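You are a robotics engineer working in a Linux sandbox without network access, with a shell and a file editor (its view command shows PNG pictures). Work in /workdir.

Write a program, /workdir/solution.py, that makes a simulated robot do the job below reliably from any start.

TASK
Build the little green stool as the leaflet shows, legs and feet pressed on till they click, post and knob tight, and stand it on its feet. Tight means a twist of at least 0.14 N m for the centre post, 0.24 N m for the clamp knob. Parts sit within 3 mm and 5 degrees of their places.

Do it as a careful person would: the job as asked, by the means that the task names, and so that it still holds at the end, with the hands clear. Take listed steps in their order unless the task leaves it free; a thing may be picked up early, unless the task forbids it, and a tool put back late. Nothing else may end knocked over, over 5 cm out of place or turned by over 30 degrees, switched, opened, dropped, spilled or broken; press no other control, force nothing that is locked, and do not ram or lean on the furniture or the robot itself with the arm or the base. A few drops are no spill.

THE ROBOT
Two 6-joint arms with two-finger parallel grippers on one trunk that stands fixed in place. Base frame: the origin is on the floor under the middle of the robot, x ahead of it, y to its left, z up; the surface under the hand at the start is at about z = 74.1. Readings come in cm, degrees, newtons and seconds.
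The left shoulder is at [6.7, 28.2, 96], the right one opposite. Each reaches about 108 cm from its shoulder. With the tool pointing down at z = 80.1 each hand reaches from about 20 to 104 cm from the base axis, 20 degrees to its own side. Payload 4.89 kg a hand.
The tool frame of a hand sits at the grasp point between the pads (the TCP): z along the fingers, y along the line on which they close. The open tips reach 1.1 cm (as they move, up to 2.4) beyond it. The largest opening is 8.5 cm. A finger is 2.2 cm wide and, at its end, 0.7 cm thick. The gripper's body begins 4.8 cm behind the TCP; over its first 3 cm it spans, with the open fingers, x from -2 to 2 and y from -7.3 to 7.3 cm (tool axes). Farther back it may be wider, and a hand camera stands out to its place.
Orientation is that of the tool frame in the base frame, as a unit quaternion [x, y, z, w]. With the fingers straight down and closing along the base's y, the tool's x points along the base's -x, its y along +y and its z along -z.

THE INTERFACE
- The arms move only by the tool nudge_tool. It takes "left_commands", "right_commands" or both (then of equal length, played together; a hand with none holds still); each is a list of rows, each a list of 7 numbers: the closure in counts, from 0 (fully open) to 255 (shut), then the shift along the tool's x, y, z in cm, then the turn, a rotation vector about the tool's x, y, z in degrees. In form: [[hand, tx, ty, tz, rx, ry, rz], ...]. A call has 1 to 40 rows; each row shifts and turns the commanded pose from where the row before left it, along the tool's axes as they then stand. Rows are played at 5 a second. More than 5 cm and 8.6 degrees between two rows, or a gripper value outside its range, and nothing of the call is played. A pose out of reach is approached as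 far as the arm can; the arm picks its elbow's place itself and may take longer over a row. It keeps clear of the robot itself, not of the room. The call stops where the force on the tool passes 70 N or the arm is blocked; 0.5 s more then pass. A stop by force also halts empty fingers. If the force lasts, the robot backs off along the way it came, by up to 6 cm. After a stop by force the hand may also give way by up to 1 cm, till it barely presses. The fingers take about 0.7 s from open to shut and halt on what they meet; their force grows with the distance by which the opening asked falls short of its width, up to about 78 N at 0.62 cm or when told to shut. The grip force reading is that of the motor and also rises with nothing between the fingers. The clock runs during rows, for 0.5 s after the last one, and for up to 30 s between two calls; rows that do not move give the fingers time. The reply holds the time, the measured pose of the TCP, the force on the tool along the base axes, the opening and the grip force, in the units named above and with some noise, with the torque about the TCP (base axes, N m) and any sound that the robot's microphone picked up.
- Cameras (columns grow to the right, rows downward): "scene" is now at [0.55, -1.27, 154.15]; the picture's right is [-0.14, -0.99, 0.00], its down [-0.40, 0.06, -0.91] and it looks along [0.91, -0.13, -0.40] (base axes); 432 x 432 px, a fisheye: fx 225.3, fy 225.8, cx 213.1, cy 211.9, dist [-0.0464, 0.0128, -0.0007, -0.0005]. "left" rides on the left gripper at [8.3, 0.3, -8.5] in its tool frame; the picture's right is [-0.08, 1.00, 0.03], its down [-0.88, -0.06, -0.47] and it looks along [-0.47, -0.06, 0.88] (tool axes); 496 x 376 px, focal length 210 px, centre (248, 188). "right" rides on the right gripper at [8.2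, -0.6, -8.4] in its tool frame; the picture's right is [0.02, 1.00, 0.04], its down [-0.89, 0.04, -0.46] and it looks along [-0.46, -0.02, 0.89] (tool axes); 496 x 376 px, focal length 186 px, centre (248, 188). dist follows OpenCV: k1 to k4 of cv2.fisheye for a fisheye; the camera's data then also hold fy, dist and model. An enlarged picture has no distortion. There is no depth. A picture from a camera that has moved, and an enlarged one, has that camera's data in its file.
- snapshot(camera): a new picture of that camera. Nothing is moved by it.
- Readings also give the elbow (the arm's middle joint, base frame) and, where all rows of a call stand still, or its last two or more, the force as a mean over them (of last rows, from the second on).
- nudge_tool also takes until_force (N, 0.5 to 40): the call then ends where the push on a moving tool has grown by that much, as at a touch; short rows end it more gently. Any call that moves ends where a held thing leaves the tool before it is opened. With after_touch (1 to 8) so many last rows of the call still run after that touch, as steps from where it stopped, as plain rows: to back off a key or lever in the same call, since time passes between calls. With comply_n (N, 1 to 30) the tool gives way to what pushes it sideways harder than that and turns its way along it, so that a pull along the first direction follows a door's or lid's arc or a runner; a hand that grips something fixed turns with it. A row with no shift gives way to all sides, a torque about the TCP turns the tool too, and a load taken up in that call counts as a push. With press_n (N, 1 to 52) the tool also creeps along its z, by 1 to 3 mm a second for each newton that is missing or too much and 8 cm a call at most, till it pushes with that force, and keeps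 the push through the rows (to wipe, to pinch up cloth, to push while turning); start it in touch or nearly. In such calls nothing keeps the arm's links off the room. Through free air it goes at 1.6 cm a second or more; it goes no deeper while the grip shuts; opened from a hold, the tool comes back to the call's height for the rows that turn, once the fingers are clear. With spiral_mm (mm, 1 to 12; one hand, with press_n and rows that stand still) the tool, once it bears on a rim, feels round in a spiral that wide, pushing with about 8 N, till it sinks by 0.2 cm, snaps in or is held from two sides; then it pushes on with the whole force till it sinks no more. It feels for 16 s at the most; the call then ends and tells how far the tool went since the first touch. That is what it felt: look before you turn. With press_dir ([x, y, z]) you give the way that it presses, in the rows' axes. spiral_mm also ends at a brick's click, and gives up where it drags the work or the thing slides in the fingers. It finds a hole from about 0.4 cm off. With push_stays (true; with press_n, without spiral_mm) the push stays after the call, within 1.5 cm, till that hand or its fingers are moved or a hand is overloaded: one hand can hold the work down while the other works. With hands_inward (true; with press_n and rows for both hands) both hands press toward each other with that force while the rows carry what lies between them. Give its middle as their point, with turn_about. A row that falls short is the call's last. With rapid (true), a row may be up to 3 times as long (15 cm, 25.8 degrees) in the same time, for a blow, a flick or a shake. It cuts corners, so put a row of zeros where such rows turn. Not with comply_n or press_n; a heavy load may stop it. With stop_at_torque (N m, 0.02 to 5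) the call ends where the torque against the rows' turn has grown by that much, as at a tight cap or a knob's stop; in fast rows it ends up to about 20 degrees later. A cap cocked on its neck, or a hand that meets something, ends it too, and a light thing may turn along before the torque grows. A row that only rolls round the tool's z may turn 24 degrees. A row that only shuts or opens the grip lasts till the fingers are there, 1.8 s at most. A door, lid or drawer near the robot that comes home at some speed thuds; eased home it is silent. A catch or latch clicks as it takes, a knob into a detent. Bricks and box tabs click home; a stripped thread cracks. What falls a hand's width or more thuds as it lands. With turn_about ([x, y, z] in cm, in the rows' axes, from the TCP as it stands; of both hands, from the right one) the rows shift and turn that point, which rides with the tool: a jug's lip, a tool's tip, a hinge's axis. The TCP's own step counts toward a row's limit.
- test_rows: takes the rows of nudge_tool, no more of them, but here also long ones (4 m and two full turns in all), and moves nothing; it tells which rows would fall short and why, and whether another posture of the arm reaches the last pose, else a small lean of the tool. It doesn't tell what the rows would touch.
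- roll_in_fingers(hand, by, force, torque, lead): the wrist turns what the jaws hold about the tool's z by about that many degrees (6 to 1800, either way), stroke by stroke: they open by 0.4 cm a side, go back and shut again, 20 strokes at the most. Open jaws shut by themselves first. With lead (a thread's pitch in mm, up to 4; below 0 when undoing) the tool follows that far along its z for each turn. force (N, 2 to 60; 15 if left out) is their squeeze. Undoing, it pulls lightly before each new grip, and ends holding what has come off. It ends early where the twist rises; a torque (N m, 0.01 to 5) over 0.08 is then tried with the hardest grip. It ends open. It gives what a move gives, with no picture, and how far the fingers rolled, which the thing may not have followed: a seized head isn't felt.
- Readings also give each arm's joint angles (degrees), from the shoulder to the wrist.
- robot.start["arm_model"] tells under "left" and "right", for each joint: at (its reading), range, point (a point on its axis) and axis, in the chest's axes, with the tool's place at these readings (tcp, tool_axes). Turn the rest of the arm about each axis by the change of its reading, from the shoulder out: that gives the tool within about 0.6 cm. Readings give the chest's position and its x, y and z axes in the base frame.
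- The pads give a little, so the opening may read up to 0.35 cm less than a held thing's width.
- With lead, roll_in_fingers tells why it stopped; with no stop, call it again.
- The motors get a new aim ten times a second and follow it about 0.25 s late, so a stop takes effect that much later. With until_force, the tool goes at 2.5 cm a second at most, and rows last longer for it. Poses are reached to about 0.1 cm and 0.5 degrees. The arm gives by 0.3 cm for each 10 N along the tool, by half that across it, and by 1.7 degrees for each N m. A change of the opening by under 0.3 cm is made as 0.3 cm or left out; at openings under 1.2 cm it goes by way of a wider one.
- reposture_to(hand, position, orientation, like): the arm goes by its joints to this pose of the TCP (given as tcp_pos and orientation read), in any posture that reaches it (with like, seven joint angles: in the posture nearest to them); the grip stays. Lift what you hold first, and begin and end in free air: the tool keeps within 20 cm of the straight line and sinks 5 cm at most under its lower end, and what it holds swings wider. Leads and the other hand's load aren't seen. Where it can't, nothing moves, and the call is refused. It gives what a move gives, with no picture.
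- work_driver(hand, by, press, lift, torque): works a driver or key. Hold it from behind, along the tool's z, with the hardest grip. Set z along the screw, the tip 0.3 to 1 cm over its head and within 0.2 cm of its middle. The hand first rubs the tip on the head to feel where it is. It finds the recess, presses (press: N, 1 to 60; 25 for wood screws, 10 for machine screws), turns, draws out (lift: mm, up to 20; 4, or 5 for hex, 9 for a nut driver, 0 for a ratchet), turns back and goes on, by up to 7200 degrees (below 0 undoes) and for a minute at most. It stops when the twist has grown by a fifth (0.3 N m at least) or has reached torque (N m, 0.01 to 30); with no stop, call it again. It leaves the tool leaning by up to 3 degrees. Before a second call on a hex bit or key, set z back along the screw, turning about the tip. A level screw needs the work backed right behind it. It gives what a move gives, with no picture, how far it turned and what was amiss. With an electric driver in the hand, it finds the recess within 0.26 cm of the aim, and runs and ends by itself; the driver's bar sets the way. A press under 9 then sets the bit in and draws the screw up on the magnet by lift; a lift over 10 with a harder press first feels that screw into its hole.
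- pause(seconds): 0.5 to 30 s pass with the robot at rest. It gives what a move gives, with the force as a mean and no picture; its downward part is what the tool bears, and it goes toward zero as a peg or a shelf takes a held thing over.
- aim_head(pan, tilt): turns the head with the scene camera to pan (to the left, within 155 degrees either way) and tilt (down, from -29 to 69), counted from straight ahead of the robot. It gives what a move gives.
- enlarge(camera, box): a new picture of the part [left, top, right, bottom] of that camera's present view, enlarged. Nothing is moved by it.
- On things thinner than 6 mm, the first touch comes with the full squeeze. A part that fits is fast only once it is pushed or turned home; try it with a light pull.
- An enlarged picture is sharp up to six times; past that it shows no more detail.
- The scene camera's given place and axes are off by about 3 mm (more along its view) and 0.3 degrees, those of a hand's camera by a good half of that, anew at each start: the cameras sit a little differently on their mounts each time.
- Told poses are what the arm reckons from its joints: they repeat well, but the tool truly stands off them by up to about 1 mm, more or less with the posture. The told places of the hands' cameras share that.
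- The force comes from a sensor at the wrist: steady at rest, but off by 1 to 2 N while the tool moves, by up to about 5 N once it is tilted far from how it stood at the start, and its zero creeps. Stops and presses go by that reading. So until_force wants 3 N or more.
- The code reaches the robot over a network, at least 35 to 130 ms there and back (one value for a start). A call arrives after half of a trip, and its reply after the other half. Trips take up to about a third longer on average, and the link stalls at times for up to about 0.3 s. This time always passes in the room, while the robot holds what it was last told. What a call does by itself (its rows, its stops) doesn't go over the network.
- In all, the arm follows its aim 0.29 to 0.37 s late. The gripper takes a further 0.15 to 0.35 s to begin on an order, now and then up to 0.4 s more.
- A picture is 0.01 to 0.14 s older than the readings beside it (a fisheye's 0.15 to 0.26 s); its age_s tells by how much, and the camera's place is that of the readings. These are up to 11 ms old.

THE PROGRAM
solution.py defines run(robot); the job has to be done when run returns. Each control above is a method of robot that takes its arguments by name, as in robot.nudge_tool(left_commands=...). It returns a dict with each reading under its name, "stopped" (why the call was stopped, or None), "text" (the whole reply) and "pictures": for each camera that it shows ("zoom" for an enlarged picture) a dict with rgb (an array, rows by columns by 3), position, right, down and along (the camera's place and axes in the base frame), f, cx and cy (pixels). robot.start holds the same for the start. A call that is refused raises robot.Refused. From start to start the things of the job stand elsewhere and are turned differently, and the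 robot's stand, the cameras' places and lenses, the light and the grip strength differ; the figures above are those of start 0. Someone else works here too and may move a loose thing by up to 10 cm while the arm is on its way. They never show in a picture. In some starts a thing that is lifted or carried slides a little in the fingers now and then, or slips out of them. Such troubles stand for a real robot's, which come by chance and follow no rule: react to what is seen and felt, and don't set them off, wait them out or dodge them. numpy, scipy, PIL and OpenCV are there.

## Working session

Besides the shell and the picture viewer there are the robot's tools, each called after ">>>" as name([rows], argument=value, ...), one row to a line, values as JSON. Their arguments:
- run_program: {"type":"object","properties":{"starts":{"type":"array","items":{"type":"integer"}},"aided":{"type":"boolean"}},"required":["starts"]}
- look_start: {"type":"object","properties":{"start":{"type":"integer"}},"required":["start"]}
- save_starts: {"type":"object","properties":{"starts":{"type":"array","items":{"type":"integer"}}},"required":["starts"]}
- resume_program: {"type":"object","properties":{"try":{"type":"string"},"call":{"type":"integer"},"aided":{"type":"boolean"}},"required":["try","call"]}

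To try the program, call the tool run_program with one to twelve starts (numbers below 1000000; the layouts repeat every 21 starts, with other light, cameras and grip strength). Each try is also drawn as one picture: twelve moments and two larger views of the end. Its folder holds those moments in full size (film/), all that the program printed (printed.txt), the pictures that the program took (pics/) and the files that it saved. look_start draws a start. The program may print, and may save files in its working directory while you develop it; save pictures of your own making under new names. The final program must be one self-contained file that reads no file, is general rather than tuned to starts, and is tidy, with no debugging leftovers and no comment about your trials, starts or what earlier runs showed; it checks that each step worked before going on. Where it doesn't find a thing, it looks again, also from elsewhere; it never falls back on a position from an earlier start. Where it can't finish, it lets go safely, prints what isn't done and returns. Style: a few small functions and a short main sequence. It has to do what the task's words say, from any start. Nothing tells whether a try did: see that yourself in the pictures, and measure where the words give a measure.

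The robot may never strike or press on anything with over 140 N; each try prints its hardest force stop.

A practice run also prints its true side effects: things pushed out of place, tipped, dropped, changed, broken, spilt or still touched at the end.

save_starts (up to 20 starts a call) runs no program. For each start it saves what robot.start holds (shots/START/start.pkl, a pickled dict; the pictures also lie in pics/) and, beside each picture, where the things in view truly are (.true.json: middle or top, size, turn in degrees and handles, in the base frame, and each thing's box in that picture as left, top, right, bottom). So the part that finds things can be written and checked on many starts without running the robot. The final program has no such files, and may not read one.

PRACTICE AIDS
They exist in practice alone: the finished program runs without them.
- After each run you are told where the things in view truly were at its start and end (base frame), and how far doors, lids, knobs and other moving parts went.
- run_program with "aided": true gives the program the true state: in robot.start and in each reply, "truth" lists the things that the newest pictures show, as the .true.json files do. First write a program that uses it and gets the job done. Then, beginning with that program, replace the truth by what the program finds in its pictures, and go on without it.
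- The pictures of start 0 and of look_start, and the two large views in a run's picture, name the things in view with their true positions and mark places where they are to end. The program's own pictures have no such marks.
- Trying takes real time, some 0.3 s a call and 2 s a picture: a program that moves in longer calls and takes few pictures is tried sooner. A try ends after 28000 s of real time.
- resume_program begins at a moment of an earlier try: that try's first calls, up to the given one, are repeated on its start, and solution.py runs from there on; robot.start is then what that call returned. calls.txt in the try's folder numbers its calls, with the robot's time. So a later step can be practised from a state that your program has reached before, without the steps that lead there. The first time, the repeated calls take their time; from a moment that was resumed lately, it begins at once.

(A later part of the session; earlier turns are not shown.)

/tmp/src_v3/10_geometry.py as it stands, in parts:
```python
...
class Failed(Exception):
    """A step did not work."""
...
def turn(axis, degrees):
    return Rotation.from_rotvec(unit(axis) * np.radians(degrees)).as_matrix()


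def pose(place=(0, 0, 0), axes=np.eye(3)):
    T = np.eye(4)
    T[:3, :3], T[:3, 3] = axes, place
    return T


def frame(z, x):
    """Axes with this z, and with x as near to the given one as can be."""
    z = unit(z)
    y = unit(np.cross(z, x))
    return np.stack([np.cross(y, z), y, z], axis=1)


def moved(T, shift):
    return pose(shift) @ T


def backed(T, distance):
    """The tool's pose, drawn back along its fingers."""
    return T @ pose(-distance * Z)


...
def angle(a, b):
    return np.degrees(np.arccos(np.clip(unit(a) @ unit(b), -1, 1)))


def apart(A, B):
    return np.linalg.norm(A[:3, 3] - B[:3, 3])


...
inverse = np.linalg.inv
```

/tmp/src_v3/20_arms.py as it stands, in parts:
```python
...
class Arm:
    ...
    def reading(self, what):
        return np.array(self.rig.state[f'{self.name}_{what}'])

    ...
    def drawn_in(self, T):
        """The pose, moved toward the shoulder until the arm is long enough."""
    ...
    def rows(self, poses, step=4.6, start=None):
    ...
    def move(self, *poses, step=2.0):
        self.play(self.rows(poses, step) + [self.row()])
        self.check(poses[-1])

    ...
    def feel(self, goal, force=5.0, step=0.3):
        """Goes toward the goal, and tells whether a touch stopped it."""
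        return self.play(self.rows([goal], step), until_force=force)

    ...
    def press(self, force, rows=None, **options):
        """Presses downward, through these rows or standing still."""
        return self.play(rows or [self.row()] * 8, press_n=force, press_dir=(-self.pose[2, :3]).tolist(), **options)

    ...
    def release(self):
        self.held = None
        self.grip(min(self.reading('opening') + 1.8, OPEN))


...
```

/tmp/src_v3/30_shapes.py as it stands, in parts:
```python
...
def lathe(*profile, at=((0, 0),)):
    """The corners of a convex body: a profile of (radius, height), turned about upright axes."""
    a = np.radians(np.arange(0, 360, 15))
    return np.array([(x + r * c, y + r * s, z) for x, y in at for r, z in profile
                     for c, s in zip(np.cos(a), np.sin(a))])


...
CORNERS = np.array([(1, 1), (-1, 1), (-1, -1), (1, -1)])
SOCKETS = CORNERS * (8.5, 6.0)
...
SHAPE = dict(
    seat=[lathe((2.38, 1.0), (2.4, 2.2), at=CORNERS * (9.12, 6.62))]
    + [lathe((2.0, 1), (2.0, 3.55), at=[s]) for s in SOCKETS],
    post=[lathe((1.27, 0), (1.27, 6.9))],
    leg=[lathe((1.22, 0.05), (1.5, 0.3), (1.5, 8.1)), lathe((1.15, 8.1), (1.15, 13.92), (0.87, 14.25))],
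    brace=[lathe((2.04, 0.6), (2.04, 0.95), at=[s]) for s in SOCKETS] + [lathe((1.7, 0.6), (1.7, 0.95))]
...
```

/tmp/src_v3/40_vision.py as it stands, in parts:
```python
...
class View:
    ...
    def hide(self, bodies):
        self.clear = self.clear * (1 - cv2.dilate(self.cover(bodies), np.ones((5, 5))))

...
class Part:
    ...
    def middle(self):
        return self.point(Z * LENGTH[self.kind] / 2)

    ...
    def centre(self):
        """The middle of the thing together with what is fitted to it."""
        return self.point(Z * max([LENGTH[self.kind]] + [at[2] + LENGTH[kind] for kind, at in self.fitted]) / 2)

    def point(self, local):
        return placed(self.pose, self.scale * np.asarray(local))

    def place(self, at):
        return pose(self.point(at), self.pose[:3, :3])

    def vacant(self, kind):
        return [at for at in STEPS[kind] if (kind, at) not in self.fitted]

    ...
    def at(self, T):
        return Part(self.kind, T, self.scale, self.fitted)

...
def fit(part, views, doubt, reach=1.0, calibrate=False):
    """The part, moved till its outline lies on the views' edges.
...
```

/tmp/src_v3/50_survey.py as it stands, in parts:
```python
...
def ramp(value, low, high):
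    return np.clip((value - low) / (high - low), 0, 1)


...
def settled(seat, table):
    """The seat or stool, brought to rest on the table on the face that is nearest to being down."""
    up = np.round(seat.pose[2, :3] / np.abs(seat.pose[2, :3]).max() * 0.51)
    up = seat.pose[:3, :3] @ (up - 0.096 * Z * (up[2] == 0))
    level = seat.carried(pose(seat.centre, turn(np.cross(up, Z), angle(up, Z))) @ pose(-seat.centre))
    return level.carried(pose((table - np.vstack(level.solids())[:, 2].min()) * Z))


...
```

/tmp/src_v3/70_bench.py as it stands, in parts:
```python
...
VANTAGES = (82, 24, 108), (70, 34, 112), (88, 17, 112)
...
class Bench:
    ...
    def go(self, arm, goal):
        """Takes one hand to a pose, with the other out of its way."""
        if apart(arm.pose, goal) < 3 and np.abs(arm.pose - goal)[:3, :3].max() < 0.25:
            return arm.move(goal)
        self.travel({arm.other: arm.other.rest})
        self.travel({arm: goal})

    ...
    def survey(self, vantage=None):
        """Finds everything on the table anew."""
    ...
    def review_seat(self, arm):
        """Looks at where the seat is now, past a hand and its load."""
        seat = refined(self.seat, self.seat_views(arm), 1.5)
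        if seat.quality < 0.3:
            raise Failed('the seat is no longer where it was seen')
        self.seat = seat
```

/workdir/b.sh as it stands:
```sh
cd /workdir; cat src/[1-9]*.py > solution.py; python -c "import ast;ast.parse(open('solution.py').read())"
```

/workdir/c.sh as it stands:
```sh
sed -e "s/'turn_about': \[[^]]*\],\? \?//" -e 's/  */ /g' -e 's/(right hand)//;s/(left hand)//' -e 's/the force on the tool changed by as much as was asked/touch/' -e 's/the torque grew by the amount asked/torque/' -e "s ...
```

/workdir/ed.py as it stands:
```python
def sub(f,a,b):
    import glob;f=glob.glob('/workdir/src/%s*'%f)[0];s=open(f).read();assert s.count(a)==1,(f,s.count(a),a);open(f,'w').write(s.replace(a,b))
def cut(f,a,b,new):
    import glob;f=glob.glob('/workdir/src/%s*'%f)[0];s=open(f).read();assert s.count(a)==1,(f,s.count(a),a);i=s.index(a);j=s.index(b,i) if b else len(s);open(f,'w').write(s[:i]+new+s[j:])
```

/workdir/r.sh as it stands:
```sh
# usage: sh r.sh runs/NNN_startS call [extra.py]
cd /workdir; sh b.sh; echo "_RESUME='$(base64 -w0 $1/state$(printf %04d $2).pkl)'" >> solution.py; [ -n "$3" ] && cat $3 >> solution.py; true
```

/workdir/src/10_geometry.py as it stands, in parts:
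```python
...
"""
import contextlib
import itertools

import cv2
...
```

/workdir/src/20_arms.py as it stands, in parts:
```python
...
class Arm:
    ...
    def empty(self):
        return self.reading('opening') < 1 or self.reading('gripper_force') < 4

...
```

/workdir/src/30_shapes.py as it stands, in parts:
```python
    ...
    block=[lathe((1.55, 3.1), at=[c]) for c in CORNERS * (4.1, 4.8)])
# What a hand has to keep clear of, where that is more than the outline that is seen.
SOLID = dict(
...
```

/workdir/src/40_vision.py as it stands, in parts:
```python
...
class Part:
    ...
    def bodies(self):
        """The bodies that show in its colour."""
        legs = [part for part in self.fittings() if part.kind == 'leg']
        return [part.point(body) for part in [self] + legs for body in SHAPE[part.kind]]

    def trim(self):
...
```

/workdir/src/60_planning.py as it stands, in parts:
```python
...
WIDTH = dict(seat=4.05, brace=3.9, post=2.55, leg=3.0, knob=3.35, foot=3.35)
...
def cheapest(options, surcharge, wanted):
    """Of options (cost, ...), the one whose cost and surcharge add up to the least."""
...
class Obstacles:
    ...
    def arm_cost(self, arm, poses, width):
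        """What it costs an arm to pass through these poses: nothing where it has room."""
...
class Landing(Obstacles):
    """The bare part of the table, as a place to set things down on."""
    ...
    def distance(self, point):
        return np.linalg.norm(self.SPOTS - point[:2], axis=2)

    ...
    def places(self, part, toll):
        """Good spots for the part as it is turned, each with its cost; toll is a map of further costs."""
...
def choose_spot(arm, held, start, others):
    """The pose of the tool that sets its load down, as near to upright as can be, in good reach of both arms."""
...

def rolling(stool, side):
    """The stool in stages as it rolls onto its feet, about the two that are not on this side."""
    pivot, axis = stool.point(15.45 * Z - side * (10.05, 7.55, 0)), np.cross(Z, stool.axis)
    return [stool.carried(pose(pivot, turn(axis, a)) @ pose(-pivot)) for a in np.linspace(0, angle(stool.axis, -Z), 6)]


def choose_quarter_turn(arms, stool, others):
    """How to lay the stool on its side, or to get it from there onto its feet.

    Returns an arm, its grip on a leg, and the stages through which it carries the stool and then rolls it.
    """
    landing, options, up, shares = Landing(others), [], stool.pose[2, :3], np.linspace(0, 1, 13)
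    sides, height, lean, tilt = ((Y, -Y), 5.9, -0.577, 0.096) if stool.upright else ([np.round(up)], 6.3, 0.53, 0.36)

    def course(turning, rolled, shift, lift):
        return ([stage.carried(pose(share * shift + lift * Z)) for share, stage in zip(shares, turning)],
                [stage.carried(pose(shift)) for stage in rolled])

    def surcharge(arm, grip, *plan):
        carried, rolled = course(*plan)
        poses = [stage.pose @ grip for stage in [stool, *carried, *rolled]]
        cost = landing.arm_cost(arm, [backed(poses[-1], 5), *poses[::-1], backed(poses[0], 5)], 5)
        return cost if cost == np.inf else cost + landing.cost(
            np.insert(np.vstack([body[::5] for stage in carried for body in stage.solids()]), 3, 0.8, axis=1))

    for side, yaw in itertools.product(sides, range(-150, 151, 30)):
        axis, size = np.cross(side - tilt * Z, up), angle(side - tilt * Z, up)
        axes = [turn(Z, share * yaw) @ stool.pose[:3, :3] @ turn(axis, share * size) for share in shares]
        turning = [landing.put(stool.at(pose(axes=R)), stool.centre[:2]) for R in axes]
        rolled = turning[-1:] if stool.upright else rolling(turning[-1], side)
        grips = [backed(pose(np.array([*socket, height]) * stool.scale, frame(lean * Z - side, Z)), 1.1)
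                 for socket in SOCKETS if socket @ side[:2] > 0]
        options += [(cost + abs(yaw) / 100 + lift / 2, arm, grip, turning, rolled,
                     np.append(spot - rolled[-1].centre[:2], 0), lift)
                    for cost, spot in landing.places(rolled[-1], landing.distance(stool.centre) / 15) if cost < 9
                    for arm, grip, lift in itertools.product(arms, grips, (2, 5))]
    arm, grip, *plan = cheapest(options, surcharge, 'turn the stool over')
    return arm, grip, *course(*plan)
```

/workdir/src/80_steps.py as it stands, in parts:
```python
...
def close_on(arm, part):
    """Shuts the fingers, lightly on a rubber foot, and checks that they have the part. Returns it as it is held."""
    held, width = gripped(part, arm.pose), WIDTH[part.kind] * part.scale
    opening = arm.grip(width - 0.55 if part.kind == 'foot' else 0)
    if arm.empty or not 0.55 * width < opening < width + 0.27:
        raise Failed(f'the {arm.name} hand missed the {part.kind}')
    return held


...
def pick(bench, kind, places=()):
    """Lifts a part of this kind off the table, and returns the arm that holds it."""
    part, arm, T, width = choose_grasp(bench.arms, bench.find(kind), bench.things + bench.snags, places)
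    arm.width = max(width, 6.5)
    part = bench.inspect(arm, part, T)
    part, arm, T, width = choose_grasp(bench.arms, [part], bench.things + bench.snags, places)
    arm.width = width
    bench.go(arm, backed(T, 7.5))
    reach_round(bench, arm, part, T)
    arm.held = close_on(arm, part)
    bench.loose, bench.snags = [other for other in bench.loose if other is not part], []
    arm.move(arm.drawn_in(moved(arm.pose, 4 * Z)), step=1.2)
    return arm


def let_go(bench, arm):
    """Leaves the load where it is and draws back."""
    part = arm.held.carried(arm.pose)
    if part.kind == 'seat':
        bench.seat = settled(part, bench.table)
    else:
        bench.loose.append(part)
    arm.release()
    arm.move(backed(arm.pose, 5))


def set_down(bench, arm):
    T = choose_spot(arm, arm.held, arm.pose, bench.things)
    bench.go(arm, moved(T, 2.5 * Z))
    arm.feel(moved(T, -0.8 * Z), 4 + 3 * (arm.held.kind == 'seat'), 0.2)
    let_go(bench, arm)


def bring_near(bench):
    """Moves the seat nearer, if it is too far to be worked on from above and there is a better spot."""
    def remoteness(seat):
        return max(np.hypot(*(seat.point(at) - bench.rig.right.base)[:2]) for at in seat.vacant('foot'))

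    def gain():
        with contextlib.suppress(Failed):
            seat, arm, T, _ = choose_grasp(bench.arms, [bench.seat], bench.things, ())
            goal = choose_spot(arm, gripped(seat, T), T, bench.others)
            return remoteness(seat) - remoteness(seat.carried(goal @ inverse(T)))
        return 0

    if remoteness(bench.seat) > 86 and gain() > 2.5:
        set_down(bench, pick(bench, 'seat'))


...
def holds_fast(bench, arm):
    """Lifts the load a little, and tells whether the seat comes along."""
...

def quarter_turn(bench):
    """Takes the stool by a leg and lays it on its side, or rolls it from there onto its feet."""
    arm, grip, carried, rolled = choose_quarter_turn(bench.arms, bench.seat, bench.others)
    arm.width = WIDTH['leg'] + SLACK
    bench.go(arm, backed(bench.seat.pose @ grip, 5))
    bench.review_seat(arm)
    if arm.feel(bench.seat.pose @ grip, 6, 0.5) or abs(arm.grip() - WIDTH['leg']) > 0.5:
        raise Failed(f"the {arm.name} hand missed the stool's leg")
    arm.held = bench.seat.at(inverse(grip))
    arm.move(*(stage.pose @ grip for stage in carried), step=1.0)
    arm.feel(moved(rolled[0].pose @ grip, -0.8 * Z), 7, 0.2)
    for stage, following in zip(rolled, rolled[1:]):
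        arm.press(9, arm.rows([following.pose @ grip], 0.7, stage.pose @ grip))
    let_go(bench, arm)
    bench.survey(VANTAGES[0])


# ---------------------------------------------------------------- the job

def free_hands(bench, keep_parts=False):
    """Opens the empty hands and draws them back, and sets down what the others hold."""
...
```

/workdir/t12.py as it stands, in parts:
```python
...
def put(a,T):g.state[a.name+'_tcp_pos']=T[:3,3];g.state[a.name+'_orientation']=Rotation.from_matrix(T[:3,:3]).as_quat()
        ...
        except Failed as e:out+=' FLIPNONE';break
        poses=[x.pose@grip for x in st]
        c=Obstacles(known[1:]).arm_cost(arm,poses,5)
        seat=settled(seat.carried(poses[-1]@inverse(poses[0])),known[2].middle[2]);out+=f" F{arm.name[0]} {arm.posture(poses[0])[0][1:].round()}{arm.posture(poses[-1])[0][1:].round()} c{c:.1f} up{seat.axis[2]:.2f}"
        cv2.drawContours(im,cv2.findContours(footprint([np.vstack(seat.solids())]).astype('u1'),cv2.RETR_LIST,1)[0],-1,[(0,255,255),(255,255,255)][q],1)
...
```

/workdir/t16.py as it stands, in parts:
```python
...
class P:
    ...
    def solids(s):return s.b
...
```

```bash
cd /workdir && sed 's/stops so far: 1, the hardest at 89 N//' runs/023_start40/log.txt | sh c.sh 150 | grep -v "48.0\|47.9\|L1[0-9] " | head -90; grep -n -B6 -A6 "along = 0" src/40_vision.py src/50*
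```

```text
 #1 t929 {pan: 0, tilt: 42} 
== quarter_turn real 1287
 #5 t934 R22 [64.93, -10.27, 83.07] F[2.3, 1.4, -2.0] Mz-0.12 op4.88/0 q7=-146 
SEAT seat [79.2 -7.12 75.8 ] ax[-0. -0. 1.] q0.65 ERR[ 0.2 -0.02 -0.1 ] tilt0/0 yaw-0.2
 #8 t938 {until_force: 6} R12 [69.35, -12.5, 80.6] F[1.7, 1.7, -2.6] Mz-0.14 op4.88/0 q7=-150 
 #9 t939 R1 [69.34, -12.5, 80.61] F[1.5, 1.7, -2.6] Mz-0.13 op3.12/40 q7=-150 
 #10 t946 R30 [78.52, -8.83, 91.89] F[-1.5, -1.3, -6.5] Mz-0.19 op3.12/40 q7=-127 
 #11 t950 {until_force: 7} R14 [78.58, -8.68, 89.69] F[-1.4, -1.0, -4.9] Mz-0.11 op3.12/40 q7=-127 stopped in row 14 : touch
 #12 t951 R1 [78.6, -8.63, 89.69] F[-1.2, -1.1, 0.4] Mz-0.16 op4.95/0 q7=-127 
 #13 t952 R4 [80.37, -10.99, 93.79] F[-1.6, -0.7, -0.6] Mz-0.18 op4.95/0 q7=-129 
SURVEY table 74.01 scale 1.030 
 seat [81.81 1.36 83.33] ax[ 0.6 -0.79 -0.1 ] q0.60 ERR[-0.29 0.36 0.03] tilt96/96 yaw-0.6
== quarter_turn real 1339
 #21 t966 R10 [76.66, -6.23, 94.7] F[1.8, 0.7, -0.4] Mz-0.03 op4.84/0 q7=-105 
SEAT seat [81.86 1.39 83.32] ax[ 0.6 -0.79 -0.11] q0.55 ERR[-0.24 0.39 0.02] tilt96/96 yaw-0.8
 #24 t969 {until_force: 6} R10 [77.93, -7.78, 90.12] F[2.0, 1.1, -0.8] Mz-0.07 op4.84/0 q7=-106 
 #25 t971 R1 [77.92, -7.77, 90.14] F[1.9, 1.3, -0.8] Mz-0.04 op3.12/40 q7=-106 
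 #26 t977 R27 [75.73, 6.76, 93.43] F[1.3, -1.3, -5.0] Mz-0.23 op3.12/40 q7=-69 
 #27 t979 {until_force: 7} R14 [75.76, 6.83, 92.68] F[1.7, 0.8, -5.7] Mz0.09 op3.12/40 q7=-70 stopped in row 7 : touch
 #28 t981 {press_n: 9} R7 [76.24, 2.67, 92.31] F[-2.0, 2.6, 1.9] Mz0.31 op3.16/40 q7=-76 
 #29 t983 {press_n: 9} R7 [76.89, -1.61, 92.08] F[-2.9, 2.0, 12.1] Mz0.19 op3.16/40 q7=-83 
 #30 t985 {press_n: 9} R7 [77.6, -6.03, 91.95] F[-0.6, 0.1, 9.5] Mz-0.11 op3.16/40 q7=-91 
 #31 t987 {press_n: 9} R7 [78.08, -9.83, 90.82] F[-1.6, -2.9, 4.6] Mz-0.27 op3.12/40 q7=-100 
 #32 t989 {press_n: 9} R7 [78.39, -12.73, 88.74] F[-2.1, -1.6, -1.0] Mz-0.36 op3.12/40 q7=-114 
 #33 t991 R1 [78.41, -12.77, 88.68] F[-2.5, -2.4, -2.3] Mz-0.35 op4.95/0 q7=-114 
 #34 t992 R4 [78.98, -17.11, 90.97] F[-2.5, -1.8, -2.2] Mz-0.32 op4.95/0 q7=-120 
 #35 t997 R19 [48.12, -32.93, 120.08] F[0.5, 0.3, -0.4] Mz0.01 op4.95/0 q7=-6 
SURVEY table 74.01 scale 1.030 
 seat [79.05 12.52 83.09] ax[ 0.22 -0.97 -0.11] q0.43 ERR[ 0.25 0.52 -0.21] tilt96/96 yaw0.7
== quarter_turn real 1432
 #42 t1009 R13 [70.95, 7.57, 94.38] F[1.7, 0.8, -1.0] Mz-0.06 op4.84/0 q7=-68 
SEAT seat [78.68 12.67 83.12] ax[ 0.21 -0.97 -0.11] q0.45 ERR[-0.12 0.67 -0.18] tilt96/96 yaw0.3
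 #45 t1012 {until_force: 6} R10 [71.23, 6.1, 89.99] F[1.7, -0.4, 2.1] Mz-0.03 op4.84/0 q7=-68 
 #46 t1014 R1 [71.21, 6.11, 89.91] F[2.0, 0.8, -0.1] Mz-0.1 op3.12/39 q7=-68 
 #47 t1019 R19 [75.82, 6.88, 96.37] F[0.6, 0.4, -7.0] Mz0.01 op3.12/40 q7=-75 
 #48 t1022 {until_force: 7} R29 [75.86, 6.97, 94.46] F[0.9, 0.4, -5.8] Mz-0.05 op3.12/40 q7=-74 stopped in row 14 : touch
 #49 t1025 {press_n: 9} R7 [76.69, 2.86, 93.88] F[-2.9, 0.1, 2.7] Mz0.03 op3.12/40 q7=-81 
 #50 t1027 {press_n: 9} R7 [77.71, -1.5, 93.66] F[-4.2, -1.5, 3.2] Mz-0.04 op3.12/39 q7=-89 
 #51 t1029 {press_n: 9} R7 [78.68, -5.61, 92.57] F[-3.9, -2.8, 2.2] Mz-0.23 op3.12/40 q7=-96 
 #52 t1031 {press_n: 9} R7 [79.55, -9.16, 90.72] F[-1.5, -2.3, -2.4] Mz-0.5 op3.12/40 q7=-106 
 #53 t1033 {press_n: 9} R7 [80.18, -12.0, 88.11] F[-2.6, -1.6, -4.9] Mz-0.4 op3.12/40 q7=-121 
 #54 t1034 R1 [80.17, -11.99, 88.0] F[-3.0, -2.7, -3.2] Mz-0.36 op4.95/0 q7=-121 
 #55 t1036 R4 [81.11, -16.28, 90.34] F[-2.2, -1.9, -2.9] Mz-0.32 op4.95/0 q7=-126 
SURVEY table 74.01 scale 1.030 
 seat [73.8 13.11 83.07] ax[ 0.22 -0.97 -0.11] q0.54 ERR[ 0.6 0.71 -0.43] tilt96/96 yaw-0.1
== quarter_turn real 1520
 #63 t1053 R13 [65.79, 8.2, 94.16] F[2.1, 1.2, -0.8] Mz-0.07 op4.84/0 q7=-65 
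SEAT seat [73.15 13.23 83.1 ] ax[ 0.22 -0.97 -0.1 ] q0.43 ERR[-0.05 0.83 -0.4 ] tilt95/96 yaw-0.5
 #66 t1056 {until_force: 6} R10 [65.43, 6.81, 90.17] F[1.8, 0.8, -1.2] Mz-0.07 op4.84/0 q7=-65 stopped in row 10 : touch
PRINT Mishap: the right hand missed the stools leg.
== free_hands real 1533
 #67 t1058 R1 [65.42, 6.81, 90.19] F[1.5, 0.8, -0.9] Mz-0.06 op6.63/0 q7=-65 
 #68 t1059 R4 [64.69, 9.09, 95.75] F[2.1, 0.8, -1.3] Mz-0.08 op6.63/0 q7=-63 
SURVEY table 74.01 scale 1.030 
 seat [73.7 13.41 83.12] ax[ 0.2 -0.97 -0.11] q0.54 ERR[ 0.6 0.71 -0.38] tilt96/96 yaw0.3
== quarter_turn real 1545
 #76 t1074 R13 [65.49, 8.76, 94.07] F[1.8, 0.8, -1.1] Mz-0.08 op4.84/0 q7=-63 
SEAT seat [73.06 13.51 83.13] ax[ 0.19 -0.98 -0.1 ] q0.42 ERR[-0.04 0.81 -0.37] tilt96/96 yaw-0.1
 #79 t1077 {until_force: 6} R10 [65.21, 7.58, 90.84] F[2.1, 0.9, -1.4] Mz-0.08 op4.84/0 q7=-63 stopped in row 10 : touch
PRINT Mishap: the right hand missed the stools leg.
== free_hands real 1556
 #80 t1078 R1 [65.19, 7.58, 90.87] F[1.8, 0.7, -1.5] Mz-0.06 op6.63/0 q7=-62 
 #81 t1079 R4 [64.58, 9.77, 96.46] F[2.2, 0.5, -1.6] Mz-0.09 op6.63/0 q7=-61 
SURVEY table 74.01 scale 1.030 
 seat [73.63 13.6 83.14] ax[ 0.17 -0.98 -0.11] q0.55 ERR[ 0.53 0.7 -0.36] tilt96/96 yaw-0.4
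== quarter_turn real 1567
 #89 t1093 R15 [65.11, 9.18, 94.38] F[1.9, 1.3, -0.7] Mz-0.07 op4.84/0 q7=-61 
SEAT seat [72.99 13.7 83.15] ax[ 0.17 -0.98 -0.1 ] q0.41 ERR[-0.11 0.8 -0.35] tilt96/96 yaw-0.4
 #92 t1096 {until_force: 6} R11 [64.94, 7.5, 89.66] F[2.0, -0.4, 1.7] Mz-0.11 op4.84/0 q7=-61 
 #93 t1098 R1 [64.93, 7.47, 89.54] F[1.8, 0.4, -0.8] Mz-0.15 op3.12/39 q7=-61 
 #94 t1103 R19 [73.38, 6.47, 96.52] F[0.9, 0.7, -7.1] Mz-0.01 op3.08/38 q7=-71 
 #95 t1106 {until_force: 7} R30 [73.32, 6.56, 94.84] F[1.1, 0.9, -6.2] Mz0.03 op3.08/38 q7=-71 stopped in row 12 : touch
 #96 t1108 {press_n: 9} R7 [74.0, 2.41, 94.74] F[-2.6, 0.5, 3.0] Mz0.07 op3.08/39 q7=-77 
 #97 t1110 {press_n: 9} R7 [74.8, -2.04, 94.42] F[-3.1, -1.2, 3.0] Mz-0.06 op3.08/39 q7=-85 
 #98 t1112 {press_n: 9} R7 [75.49, -6.22, 93.16] F[-2.4, -2.4, 0.9] Mz-0.31 op3.08/39 q7=-93 
 #99 t1114 {press_n: 9} R7 [76.16, -9.74, 91.13] F[-2.5, -2.6, -1.9] Mz-0.32 op3.08/38 q7=-102 
 #100 t1116 {press_n: 9} R7 [76.55, -12.62, 87.73] F[-2.5, -2.3, -3.4] Mz-0.32 op3.08/39 q7=-118 
 #101 t1117 R1 [76.58, -12.48, 87.69] F[-2.4, -2.4, -3.1] Mz-0.27 op4.95/0 q7=-117 
 #102 t1119 R4 [77.33, -16.84, 90.08] F[-2.2, -1.8, -2.7] Mz-0.31 op4.91/0 q7=-122 
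SURVEY table 74.01 scale 1.030 
 seat [86.11 -9.71 87.71] ax[ 0. -0. -1.] q0.32 ERR[ 0.71 -0.11 -0.49] tilt180/180 yaw-0.8
== free_hands real 1653
PRINT The stool is built and stands on its feet.
src/50_survey.py-80-    if part.kind in ('seat', 'leaflet', 'block'):
src/50_survey.py-81-        return fit(part, views, seat_doubt(part), reach)
src/50_survey.py-82-    doubt = dict(brace=(5, 5, 5), foot=(15, 15, 0), knob=(15, 15, 0)).get(part.kind, (8, 8, 0))
src/50_survey.py-83-    ways = [part, part.reversed()] if part.kind == 'leg' else [part]
src/50_survey.py-84-    if part.kind in ('foot', 'knob') and not part.upright:
src/50_survey.py-85-        ways += [part.reversed(), part.at(pose(part.middle - (LENGTH[part.kind] / 2 + 0.3) * Z))]
src/50_survey.py:86:    along = 0.1 if part.kind == 'leg' and part.upright else 1
src/50_survey.py-87-    best = max((fit(way, views, (1, 1, along, *doubt), reach) for way in ways),
src/50_survey.py-88-               key=lambda way: way.quality + 0.1 * way.upright)
src/50_survey.py-89-    if part.kind == 'post' and stud_shows(best.reversed(), views) > stud_shows(best, views):
src/50_survey.py-90-        best.pose = best.reversed().pose
src/50_survey.py-91-    return best
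src/50_survey.py-92-
```

```bash
cd /workdir && python - <<'E'
from ed import *
sub('50','''    along = 0.1 if part.kind == 'leg' and part.upright else 1
    best = max((fit(way, views, (1, 1, along, *doubt), reach) for way in ways),
''','''    if part.kind == 'leg' and part.upright:  # Its lower end may be sunk in a hole.
        views = [copy.copy(view) for view in views]
        for view in views:
            view.hide([part.middle + lathe((2, -7.5), (2, -4.2))])
    best = max((fit(way, views, (1, 1, 1, *doubt), reach) for way in ways),
''')
sub('10','import contextlib\n','import contextlib\nimport copy\n')
sub('80','''    arm.move(arm.drawn_in(moved(arm.pose, 4 * Z)), step=1.2)
    return arm
''','''    for at in bench.seat.vacant(kind) if places else ():
        if apart(part.pose, bench.seat.place(at)) < 1.5 and holds_fast(bench, arm):
            bench.seat.fitted += ((kind, at),)
            arm.release()
            raise Failed(f'the {kind} was taken for loose, but it is fast in its place')
    arm.move(arm.drawn_in(moved(arm.pose, 4 * Z)), step=1.2)
    return arm
''')
sub('80','''    opening = arm.grip(width - 0.55 if part.kind == 'foot' else 0)
    if arm.empty''','''    for wanted in (width + 0.2, width - 0.6, width - 0.6) if part.kind == 'foot' else (0,):
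        opening = arm.grip(wanted)
    if arm.empty''')
sub('20',"self.reading('gripper_force') < 4","self.reading('gripper_force') < 3")
sub('30',"# What a hand has to keep clear of","SEAT_TOP = lathe((1.9, 0), (2.4, 0.6), (2.4, 1.2), at=CORNERS * (9.12, 6.62))\n# What a hand has to keep clear of")
sub('40','''        return [part.point(body) for part in [self] + legs for body in SHAPE[part.kind]]
''','''        top = [self.point(SEAT_TOP)] if legs and self.axis[2] < 0.5 else []
        return [part.point(body) for part in [self] + legs for body in SHAPE[part.kind]] + top
''')
cut('60','def rolling',None,'''def rolling(stool, side):
    """The stool in six stages as it rolls onto its feet, about the two that are not on this side."""
    pivot, axis = stool.point(15.45 * Z - side * (10.05, 7.55, 0)), np.cross(Z, stool.axis)
    return [stool.carried(pose(pivot, turn(axis, a)) @ pose(-pivot)) for a in np.linspace(0, angle(stool.axis, -Z), 6)]


def stool_grips(stool, side):
    """Poses on the stool in which a hand takes it from this side: by a leg while it is upside down, else by the rim."""
    if stool.upright:
        return [backed(pose(np.array([*socket, 5.9]) * stool.scale, frame(-side - 0.577 * Z, Z)), 1.1)
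                for socket in SOCKETS if socket @ side[:2] > 0]
    return [backed(pose((side * (11.5, 9, 0) + 1.1 * Z) * stool.scale, frame(-side, way * np.cross(side, Z))), -0.1)
            for way in (1, -1)]


def choose_quarter_turn(arms, stool, others):
    """How to lay the stool on its side, or to get it from there onto its feet.

    Returns an arm, its grip, and the stages through which it carries the stool and then rolls it.
    """
    landing, options, up, shares = Landing(others), [], stool.pose[2, :3], np.linspace(0, 1, 13)
    sides, tilt = ((Y, -Y), 0.096) if stool.upright else ([np.round(up)], 0.47)

    def course(turning, rolled, shift, lift):
        return ([stage.carried(pose(share * shift + lift * Z)) for share, stage in zip(shares, turning)],
                [stage.carried(pose(shift)) for stage in rolled])

    def surcharge(arm, grip, *plan):
        carried, rolled = course(*plan)
        poses = [stage.pose @ grip for stage in [stool, *carried]] + guiding(rolled, grip)
        cost = landing.arm_cost(arm, [backed(poses[-1], 5), *poses[::-1], backed(poses[0], 5)], 5)
        return cost if cost == np.inf else cost + landing.cost(
            np.insert(np.vstack([body[::5] for stage in carried for body in stage.solids()]), 3, 0.8, axis=1))

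    for side, yaw in itertools.product(sides, range(-150, 151, 30)):
        axis, size = np.cross(side - tilt * Z, up), angle(side - tilt * Z, up)
        axes = [turn(Z, share * yaw) @ stool.pose[:3, :3] @ turn(axis, share * size) for share in shares]
        turning = [landing.put(stool.at(pose(axes=R)), stool.centre[:2]) for R in axes]
        rolled = turning[-1:] if stool.upright else rolling(turning[-1], side)
        holds = list(itertools.product(arms, stool_grips(stool, side), (2, 5)))
        options += [(cost + abs(yaw) / 100 + lift / 2, arm, grip, turning, rolled,
                     np.append(spot - rolled[-1].centre[:2], 0), lift)
                    for cost, spot in landing.places(rolled[-1], landing.distance(stool.centre) / 15) if cost < 9
                    for arm, grip, lift in holds]
    arm, grip, *plan = cheapest(options, surcharge, 'turn the stool over')
    return arm, grip, *course(*plan)
''')
sub('60','def stool_grips','''def guiding(rolled, grip):
    """The tool's poses along a roll. From the fourth stage on the stool tips by itself, and the hand turns no more."""
    poses = [stage.pose @ grip for stage in rolled]
    return poses[:4] + [pose(T[:3, 3], poses[3][:3, :3]) for T in poses[4:]]


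def stool_grips''')
cut('80','def quarter_turn','# ---------------------------------------------------------------- the job','''def quarter_turn(bench):
    """Lays the stool on its side, or rolls it from there onto its feet and lets it down on an open finger."""
    arm, grip, carried, rolled = choose_quarter_turn(bench.arms, bench.seat, bench.others)
    arm.width, width, poses = 4.8, WIDTH['leg'] if bench.seat.upright else 2.2, guiding(rolled, grip)
    bench.go(arm, backed(bench.seat.pose @ grip, 5))
    bench.review_seat(arm)
    if arm.feel(bench.seat.pose @ grip, 6, 0.5) or abs(arm.grip() - width) > 0.5:
        raise Failed(f'the {arm.name} hand missed the stool')
    arm.held = bench.seat.at(inverse(grip))
    arm.move(*(stage.pose @ grip for stage in carried), step=1.0)
    arm.feel(moved(poses[0], -0.8 * Z), 7, 0.2)
    for start, goal in zip(poses, poses[1:4]):
        arm.press(6, arm.rows([goal], 0.7, start))
    arm.release()
    bench.seat = rolled[-1]
    arm.move(*poses[4:], backed(poses[-1], 5), step=0.8)
    bench.survey(VANTAGES[0])


''')
cut('80','def let_go','def bring_near','''def set_down(bench, arm):
    """Lowers the load onto a free spot till the table bears it, lets go and draws back."""
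    T = choose_spot(arm, arm.held, arm.pose, bench.things)
    bench.go(arm, moved(T, 2.5 * Z))
    arm.feel(moved(T, -0.8 * Z), 4 + 3 * (arm.held.kind == 'seat'), 0.2)
    part = arm.held.carried(arm.pose)
    if part.kind == 'seat':
        bench.seat = settled(part, bench.table)
    else:
        bench.loose.append(part)
    arm.release()
    arm.move(backed(arm.pose, 5))


''')
s=open('t12.py').read()
s=s.replace("poses=[x.pose@grip for x in st]","poses=[x.pose@grip for x in [seat]+c1]+guiding(c2,grip)").replace("seat=settled(seat.carried(poses[-1]@inverse(poses[0])),known[2].middle[2])","seat=c2[-1]")
open('t12.py','w').write(s)
E
sh b.sh; F=1 python t12.py;  sh r.sh runs/022_start40 527
```

```text
26 >87 >87 0s Fl [ -52. 35. -156.][ 25. -26. -137.] c0.3 up-0.10 Fl [ 3. -5. -28.][ 35. -58. -40.] c0.1 up-1.00 0s
27 >84 0s Fl [ -55. 29. -161.][ 11. -34. -109.] c0.3 up-0.10 Fr [ 4. 4. 44.][11. 64. 12.] c0.1 up-1.00 0s
28 >84 0s Fl [ -44. 46. -143.][ -3. -35. -86.] c0.2 up-0.10 Fr [ 2. 5. 24.][-25. 61. -29.] c0.1 up-1.00 0s
29 >91 >91 0s Fl [ -58. 21. -167.][ -9. -35. -75.] c0.3 up-0.10 Fr [ 2. 5. 18.][17. 63. 19.] c0.0 up-1.00 0s
30 >84 0s Fr [ 46. -44. 34.][-2. 35. 86.] c0.1 up-0.10 Fr [ -1. 5. -16.][19. 62. 21.] c0.0 up-1.00 0s
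31 0s Fr [ 44. -46. 37.][-1. 35. 88.] c0.1 up-0.10 Fr [ -1. 5. -14.][22. 62. 24.] c0.0 up-1.00 0s
32 >85 0s Fl [ -51. 38. -154.][-17. -32. -60.] c0.3 up-0.10 Fr [1. 5. 8.][ 5. 64. 6.] c0.0 up-1.00 0s
33 >87 >87 0s Fl [ -57. 25. -164.][ 14. -33. -115.] c0.3 up-0.10 Fr [ 4. 4. 49.][17. 63. 19.] c0.1 up-1.00 0s
34 >87 >87 0s Fl [ -51. 38. -153.][ 24. -27. -135.] c0.3 up-0.10 Fr [ 5. 2. 68.][-1. 64. -2.] c0.1 up-1.00 0s
35 >92 >93 0s Fr [ -55. 29. -162.][ 9. -34. -106.] c0.3 up-0.10 Fl [ 4. 4. 41.][ 8. 64. 9.] c0.1 up-1.00 0s
36 >82 0s Fr [ 48. 42. -32.][ -7. -35. -79.] c0.1 up-0.10 Fr [-2. -5. 21.][ 12. -63. -13.] c0.0 up-1.00 0s
37 >85 0s Fl [ -55. 29. -162.][ 10. -34. -107.] c0.3 up-0.10 Fr [ 4. 4. 42.][12. 63. 14.] c0.1 up-1.00 0s
38 >83 0s Fr [ 35. -52. 48.][ 3. 35. 95.] c0.2 up-0.10 Fr [-1. 5. -8.][30. 60. 34.] c0.1 up-1.00 0s
39 >87 >87 0s Fl [ -56. 28. -163.][ 11. -34. -109.] c0.3 up-0.10 Fr [ 4. 4. 43.][11. 64. 12.] c0.1 up-1.00 0s
40 >91 >92 0s Fl [ -57. 23. -166.][ 12. -34. -111.] c0.3 up-0.10 Fr [ 4. 4. 44.][18. 63. 20.] c0.1 up-1.00 1s
41 >84 0s Fl [ -29. 55. -123.][ 28. -23. -143.] c0.2 up-0.10 Fl [ 3. -5. -34.][ -3. -64. 3.] c0.1 up-1.00 0s
42 >84 0s Fl [ -55. 29. -161.][ 9. -34. -106.] c0.3 up-0.10 Fr [ 4. 4. -138.][ 19. -62. -22.] c0.2 up-1.00 0s
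43 >83 0s Fl [ -55. 30. -161.][-13. -33. -68.] c0.3 up-0.10 Fr [ 1. 5. 13.][13. 63. 15.] c0.0 up-1.00 0s
45 >95 >85 0s Fl [ -55. 28. -162.][ 9. -34. -106.] c0.3 up-0.10 Fr [ 4. 4. 41.][10. 64. 11.] c0.1 up-1.00 0s
46 >83 0s Fl [ -40. 49. -138.][ 19. -31. -124.] c0.2 up-0.10 Fr [ 5. 3. 57.][-21. 62. -24.] c0.1 up-1.00 0s
```

>>> resume_program(try="022_start40", call=527, aided=true)

```text
start 40: the program ran to its end; ended at 1025 s after 68 calls; force stops 0; side effects: none; picture: runs/024_start40/film.png
truly, at the start (base frame, cm): stool seat middle [87.8, -5.3, 75.9], turned -109.0 degrees; cross brace middle [87.0, -34.5, 75.8], turned -20.0 degrees; centre post middle [75.4, 22.9, 76.1], turned -52.0 degrees; stool leg middle [85.9, 30.2, 82.2], turned 153.0 degrees; stool leg middle [84.0, 35.8, 76.4], turned -177.0 degrees; stool leg middle [105.8, 25.2, 75.6], turned -106.0 degrees; stool leg middle [102.7, 32.6, 81.4], turned -146.0 degrees; clamp knob middle [89.1, 14.6, 75.7], turned 178.0 degrees; rubber foot middle [73.3, -24.9, 75.9], turned 84.0 degrees; rubber foot middle [67.1, -41.1, 75.9], turned 74.0 degrees; rubber foot middle [72.0, -30.1, 75.9], turned 117.0 degrees; rubber foot middle [70.2, -34.9, 75.9], turned 66.0 degrees; stool brace insert middle [80.5, -36.2, 74.7], turned -104.0 degrees; stool leg insert middle [85.5, 25.3, 75.6], turned -89.0 degrees
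truly, at the end (base frame, cm): stool seat middle [82.3, 1.0, 83.3], turned -142.0 degrees; cross brace middle [86.9, -5.1, 82.5], turned 38.0 degrees; stool leg middle [93.2, 1.0, 88.7], turned -141.0 degrees; stool leg middle [78.7, -8.6, 76.6], turned 95.0 degrees; stool leg middle [79.5, -9.6, 88.7], turned -160.0 degrees; clamp knob middle [87.8, -6.2, 82.3], turned -152.0 degrees; rubber foot middle [82.9, -14.1, 75.8], turned 131.0 degrees; rubber foot middle [97.5, -4.5, 88.0], turned -156.0 degrees; rubber foot middle [83.7, -15.1, 88.0], turned 37.0 degrees
Mishap: there is no way to turn the stool over.
Mishap: there is no way to turn the stool over.
Mishap: there is no way to turn the stool over.
Mishap: there is no way to turn the stool over.
Mishap: there is no way to turn the stool over.
Mishap: there is no way to turn the stool over.
Mishap: there is no way to turn the stool over.
Mishap: there is no way to turn the stool over.
Mishap: there is no way to turn the stool over.
Not done: stand the stool on its feet.
```

```bash
cd /workdir && sed 's/stops so far: 1, the hardest at 89 N//' runs/024_start40/log.txt | sh c.sh 150 | grep -v "48.0\|47.9\|L1[0-9] " | tail -n +11 | head -60
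```

```text
SURVEY table 74.01 scale 1.030 
 seat [82.4 0.86 83.27] ax[ 0.6 -0.79 -0.1 ] q0.84 ERR[ 0.1 -0.14 -0.03] tilt96/96 yaw-1.0
== quarter_turn real 52
PRINT Mishap: there is no way to turn the stool over.
== free_hands real 53
SURVEY table 74.01 scale 1.030 
 seat [82.44 0.84 83.27] ax[ 0.6 -0.79 -0.11] q0.86 ERR[ 0.14 -0.16 -0.03] tilt96/96 yaw-0.9
== quarter_turn real 60
PRINT Mishap: there is no way to turn the stool over.
== free_hands real 61
SURVEY table 74.01 scale 1.030 
 seat [82.5 0.82 83.26] ax[ 0.6 -0.79 -0.11] q0.78 ERR[ 0.2 -0.18 -0.04] tilt96/96 yaw-1.0
== quarter_turn real 67
PRINT Mishap: there is no way to turn the stool over.
== free_hands real 68
SURVEY table 74.01 scale 1.030 
 seat [82.39 0.86 83.27] ax[ 0.6 -0.8 -0.11] q0.78 ERR[ 0.09 -0.14 -0.03] tilt96/96 yaw-1.1
== quarter_turn real 75
PRINT Mishap: there is no way to turn the stool over.
== free_hands real 76
SURVEY table 74.01 scale 1.030 
 seat [82.45 0.84 83.27] ax[ 0.6 -0.79 -0.11] q0.82 ERR[ 0.15 -0.16 -0.03] tilt96/96 yaw-1.0
== quarter_turn real 83
PRINT Mishap: there is no way to turn the stool over.
== free_hands real 84
SURVEY table 74.01 scale 1.030 
 seat [82.49 0.82 83.26] ax[ 0.6 -0.79 -0.11] q0.77 ERR[ 0.19 -0.18 -0.04] tilt97/96 yaw-1.0
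== quarter_turn real 90
PRINT Mishap: there is no way to turn the stool over.
== free_hands real 91
SURVEY table 74.01 scale 1.030 
 seat [82.4 0.83 83.28] ax[ 0.6 -0.8 -0.11] q0.81 ERR[ 0.1 -0.17 -0.02] tilt96/96 yaw-1.1
== quarter_turn real 98
PRINT Mishap: there is no way to turn the stool over.
== free_hands real 99
SURVEY table 74.01 scale 1.030 
 seat [82.44 0.83 83.27] ax[ 0.6 -0.79 -0.11] q0.83 ERR[ 0.14 -0.17 -0.03] tilt97/96 yaw-1.0
== quarter_turn real 106
PRINT Mishap: there is no way to turn the stool over.
== free_hands real 106
SURVEY table 74.01 scale 1.030 
 seat [82.49 0.83 83.27] ax[ 0.6 -0.79 -0.12] q0.79 ERR[ 0.19 -0.17 -0.03] tilt97/96 yaw-1.0
== quarter_turn real 113
PRINT Mishap: there is no way to turn the stool over.
== free_hands real 114
PRINT Not done: stand the stool on its feet.
```

```bash
cd /workdir && python - <<'E'
from ed import *
sub('60','''    return [backed(pose((side * (11.5, 9, 0) + 1.1 * Z) * stool.scale, frame(-side, way * np.cross(side, Z))), -0.1)
            for way in (1, -1)]''','''    return [pose((side * (11.4, 8.9, 0) + 1.1 * Z) * stool.scale, turn(Z, slant) @ frame(-side, way * np.cross(side, Z)))
            for slant in (0, 25, -25) for way in (1, -1)]''')
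sub('60','''        options += [(cost + abs(yaw) / 100 + lift / 2, arm, grip, turning, rolled,
                     np.append(spot - rolled[-1].centre[:2], 0), lift)
                    for cost, spot in landing.places(rolled[-1], landing.distance(stool.centre) / 15) if cost < 9
                    for arm, grip, lift in holds]''','''        remote = np.minimum(*(landing.distance(arm.base + 7 * rolled[-1].axis) for arm in arms))
        toll = landing.distance(stool.centre) / 15 + 3 * ramp(remote, 80, 95) * stool.upright
        options += [(cost + abs(yaw) / 100 + lift / 2 + angle(grip[:3, 2], -side) / 50, arm, grip, turning, rolled,
                     np.append(spot - rolled[-1].centre[:2], 0), lift)
                    for cost, spot in landing.places(rolled[-1], toll) if cost < 10 for arm, grip, lift in holds]''')
E
sh b.sh; F=1 python t12.py | cut -c1-150 | awk '{print $1,$(NF-2),$(NF-1),$NF}' | tr '\n' ';';  sh r.sh runs/022_start40 527
```

```text
26 c0.1 up-1.00 1s;27 c0.1 up-1.00 1s;28 c0.1 up-1.00 1s;29 c0.1 up-1.00 1s;30 c0.0 up-1.00 1s;31 c0.0 up-1.00 1s;32 c0.1 up-1.00 1s;33 c0.0 up-1.00 1s;34 c0.0 up-1.00 1s;35 c0.0 up-1.00 1s;36 c0.0 up-1.00 1s;37 c0.0 up-1.00 1s;38 c0.1 up-1.00 1s;39 c0.0 up-1.00 1s;40 c0.0 up-1.00 1s;41 c0.1 up-1.00 1s;42 c0.0 up-1.00 1s;43 c0.0 up-1.00 1s;45 c0.0 up-1.00 1s;46 c0.1 up-1.00 1s;
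```

>>> resume_program(try="022_start40", call=527, aided=true)

```text
start 40: the program ran to its end; ended at 1003 s after 39 calls; force stops 0; side effects: none; picture: runs/025_start40/film.png
truly, at the start (base frame, cm): stool seat middle [87.8, -5.3, 75.9], turned -109.0 degrees; cross brace middle [87.0, -34.5, 75.8], turned -20.0 degrees; centre post middle [75.4, 22.9, 76.1], turned -52.0 degrees; stool leg middle [85.9, 30.2, 82.2], turned 153.0 degrees; stool leg middle [84.0, 35.8, 76.4], turned -177.0 degrees; stool leg middle [105.8, 25.2, 75.6], turned -106.0 degrees; stool leg middle [102.7, 32.6, 81.4], turned -146.0 degrees; clamp knob middle [89.1, 14.6, 75.7], turned 178.0 degrees; rubber foot middle [73.3, -24.9, 75.9], turned 84.0 degrees; rubber foot middle [67.1, -41.1, 75.9], turned 74.0 degrees; rubber foot middle [72.0, -30.1, 75.9], turned 117.0 degrees; rubber foot middle [70.2, -34.9, 75.9], turned 66.0 degrees; stool brace insert middle [80.5, -36.2, 74.7], turned -104.0 degrees; stool leg insert middle [85.5, 25.3, 75.6], turned -89.0 degrees
truly, at the end (base frame, cm): stool seat middle [84.2, -4.6, 88.2], turned -144.0 degrees; cross brace middle [84.2, -4.7, 80.5], turned 36.0 degrees; stool leg middle [73.6, -4.9, 82.1], turned 123.0 degrees; stool leg middle [80.9, -14.7, 82.1], turned 145.0 degrees; stool leg middle [87.6, 5.4, 82.1], turned -132.0 degrees; rubber foot middle [87.6, 5.4, 75.1], turned -52.0 degrees; rubber foot middle [73.6, -4.9, 75.1], turned 127.0 degrees; rubber foot middle [80.9, -14.7, 75.1], turned 35.0 degrees
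The stool is built and stands on its feet.
```

```bash
cd /workdir && cat runs/025_start40/log.txt | sh c.sh 150 | grep -v "48.0\|47.9\|L1[0-9] " | head -50
```

```text
 #1 t929 {pan: 0, tilt: 42} stops so far: 1, the hardest at 89 N
== quarter_turn real 4
 #5 t934 R22 [64.94, -10.27, 83.06] F[2.2, 1.2, -2.0] Mz-0.1 op4.88/0 q7=-146 stops so far: 1, the hardest at 89 N
SEAT seat [79.22 -7.15 75.8 ] ax[-0. -0. 1.] q0.65 ERR[ 0.22 -0.05 -0.1 ] tilt0/0 yaw-0.2
 #8 t938 {until_force: 6} R12 [69.28, -12.62, 80.5] F[1.7, 1.3, -2.4] Mz-0.07 op4.88/0 q7=-149 stops so far: 1, the hardest at 89 N
 #9 t939 R1 [69.27, -12.61, 80.53] F[1.5, 0.4, -1.9] Mz-0.08 op3.12/40 q7=-150 stops so far: 1, the hardest at 89 N
 #10 t946 R30 [76.58, -8.77, 91.87] F[-1.6, -1.1, -6.2] Mz-0.18 op3.12/40 q7=-126 stops so far: 1, the hardest at 89 N
 #11 t949 {until_force: 7} R14 [76.52, -8.73, 89.71] F[-1.5, -0.9, -4.8] Mz-0.1 op3.12/40 q7=-127 stops so far: 1, the hardest at 89 N stopped in row 
 #12 t950 R1 [76.54, -8.67, 89.71] F[-0.8, -1.0, 0.4] Mz-0.12 op4.95/0 q7=-126 stops so far: 1, the hardest at 89 N
 #13 t953 R8 [78.39, -11.05, 93.98] F[-1.4, -1.1, -0.4] Mz-0.17 op4.95/0 q7=-129 stops so far: 1, the hardest at 89 N
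 #14 t957 R17 [48.1, -32.96, 120.1] F[0.6, 0.4, -0.2] Mz0.01 op4.95/0 q7=-6 stops so far: 1, the hardest at 89 N
SURVEY table 74.01 scale 1.030 
 seat [80.38 0.78 83.26] ax[ 0.59 -0.8 -0.1 ] q0.84 ERR[ 0.18 -0.12 -0.04] tilt96/96 yaw-0.4
== quarter_turn real 49
 #21 t967 R12 [79.29, -0.91, 97.09] F[-0.7, 0.0, 0.2] Mz0.0 op4.84/0 q7=-16 stops so far: 1, the hardest at 89 N
SEAT seat [80.39 0.78 83.26] ax[ 0.6 -0.8 -0.1] q0.77 ERR[ 0.19 -0.12 -0.04] tilt96/96 yaw-0.1
 #24 t970 {until_force: 6} R11 [80.63, 0.66, 92.4] F[-0.5, -0.9, 0.1] Mz0.04 op4.84/0 q7=-16 stops so far: 1, the hardest at 89 N
 #25 t972 R1 [80.61, 0.65, 92.41] F[-1.2, -0.1, 0.2] Mz0.0 op2.54/40 q7=-16 stops so far: 1, the hardest at 89 N
 #26 t976 R16 [75.66, 7.25, 97.53] F[-1.3, -0.8, -6.6] Mz-0.09 op2.54/40 q7=-8 stops so far: 1, the hardest at 89 N
 #27 t979 {until_force: 7} R14 [75.67, 7.14, 95.39] F[-1.0, 0.0, -4.7] Mz-0.06 op2.54/40 q7=-8 stops so far: 1, the hardest at 89 N stopped in row 14 
 #28 t981 {press_n: 6} R8 [78.62, 3.22, 96.27] F[-3.9, -0.8, 3.7] Mz-0.2 op2.54/40 q7=-12 stops so far: 1, the hardest at 89 N
 #29 t983 {press_n: 6} R8 [81.58, -0.87, 96.07] F[-3.1, -0.6, -0.9] Mz-0.26 op2.54/40 q7=-18 stops so far: 1, the hardest at 89 N
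 #30 t986 {press_n: 6} R8 [84.53, -4.75, 94.82] F[-3.4, -1.9, -4.2] Mz-0.28 op2.54/40 q7=-31 stops so far: 1, the hardest at 89 N
 #31 t987 R1 [84.57, -4.8, 94.87] F[-2.1, -2.3, -1.6] Mz-0.35 op4.37/0 q7=-31 stops so far: 1, the hardest at 89 N
 #32 t992 R22 [90.1, -15.9, 90.78] F[-2.4, -1.7, -0.8] Mz-0.35 op4.37/0 q7=-45 stops so far: 1, the hardest at 89 N
 #33 t996 R17 [48.13, -33.07, 120.1] F[0.5, 0.0, 0.0] Mz0.01 op4.37/0 q7=-6 stops so far: 1, the hardest at 89 N
SURVEY table 74.01 scale 1.030 
 seat [84.27 -4.77 88.05] ax[ 0. -0. -1.] q0.72 ERR[ 0.07 -0.17 -0.15] tilt180/180 yaw0.2
== free_hands real 120
PRINT The stool is built and stands on its feet.
```

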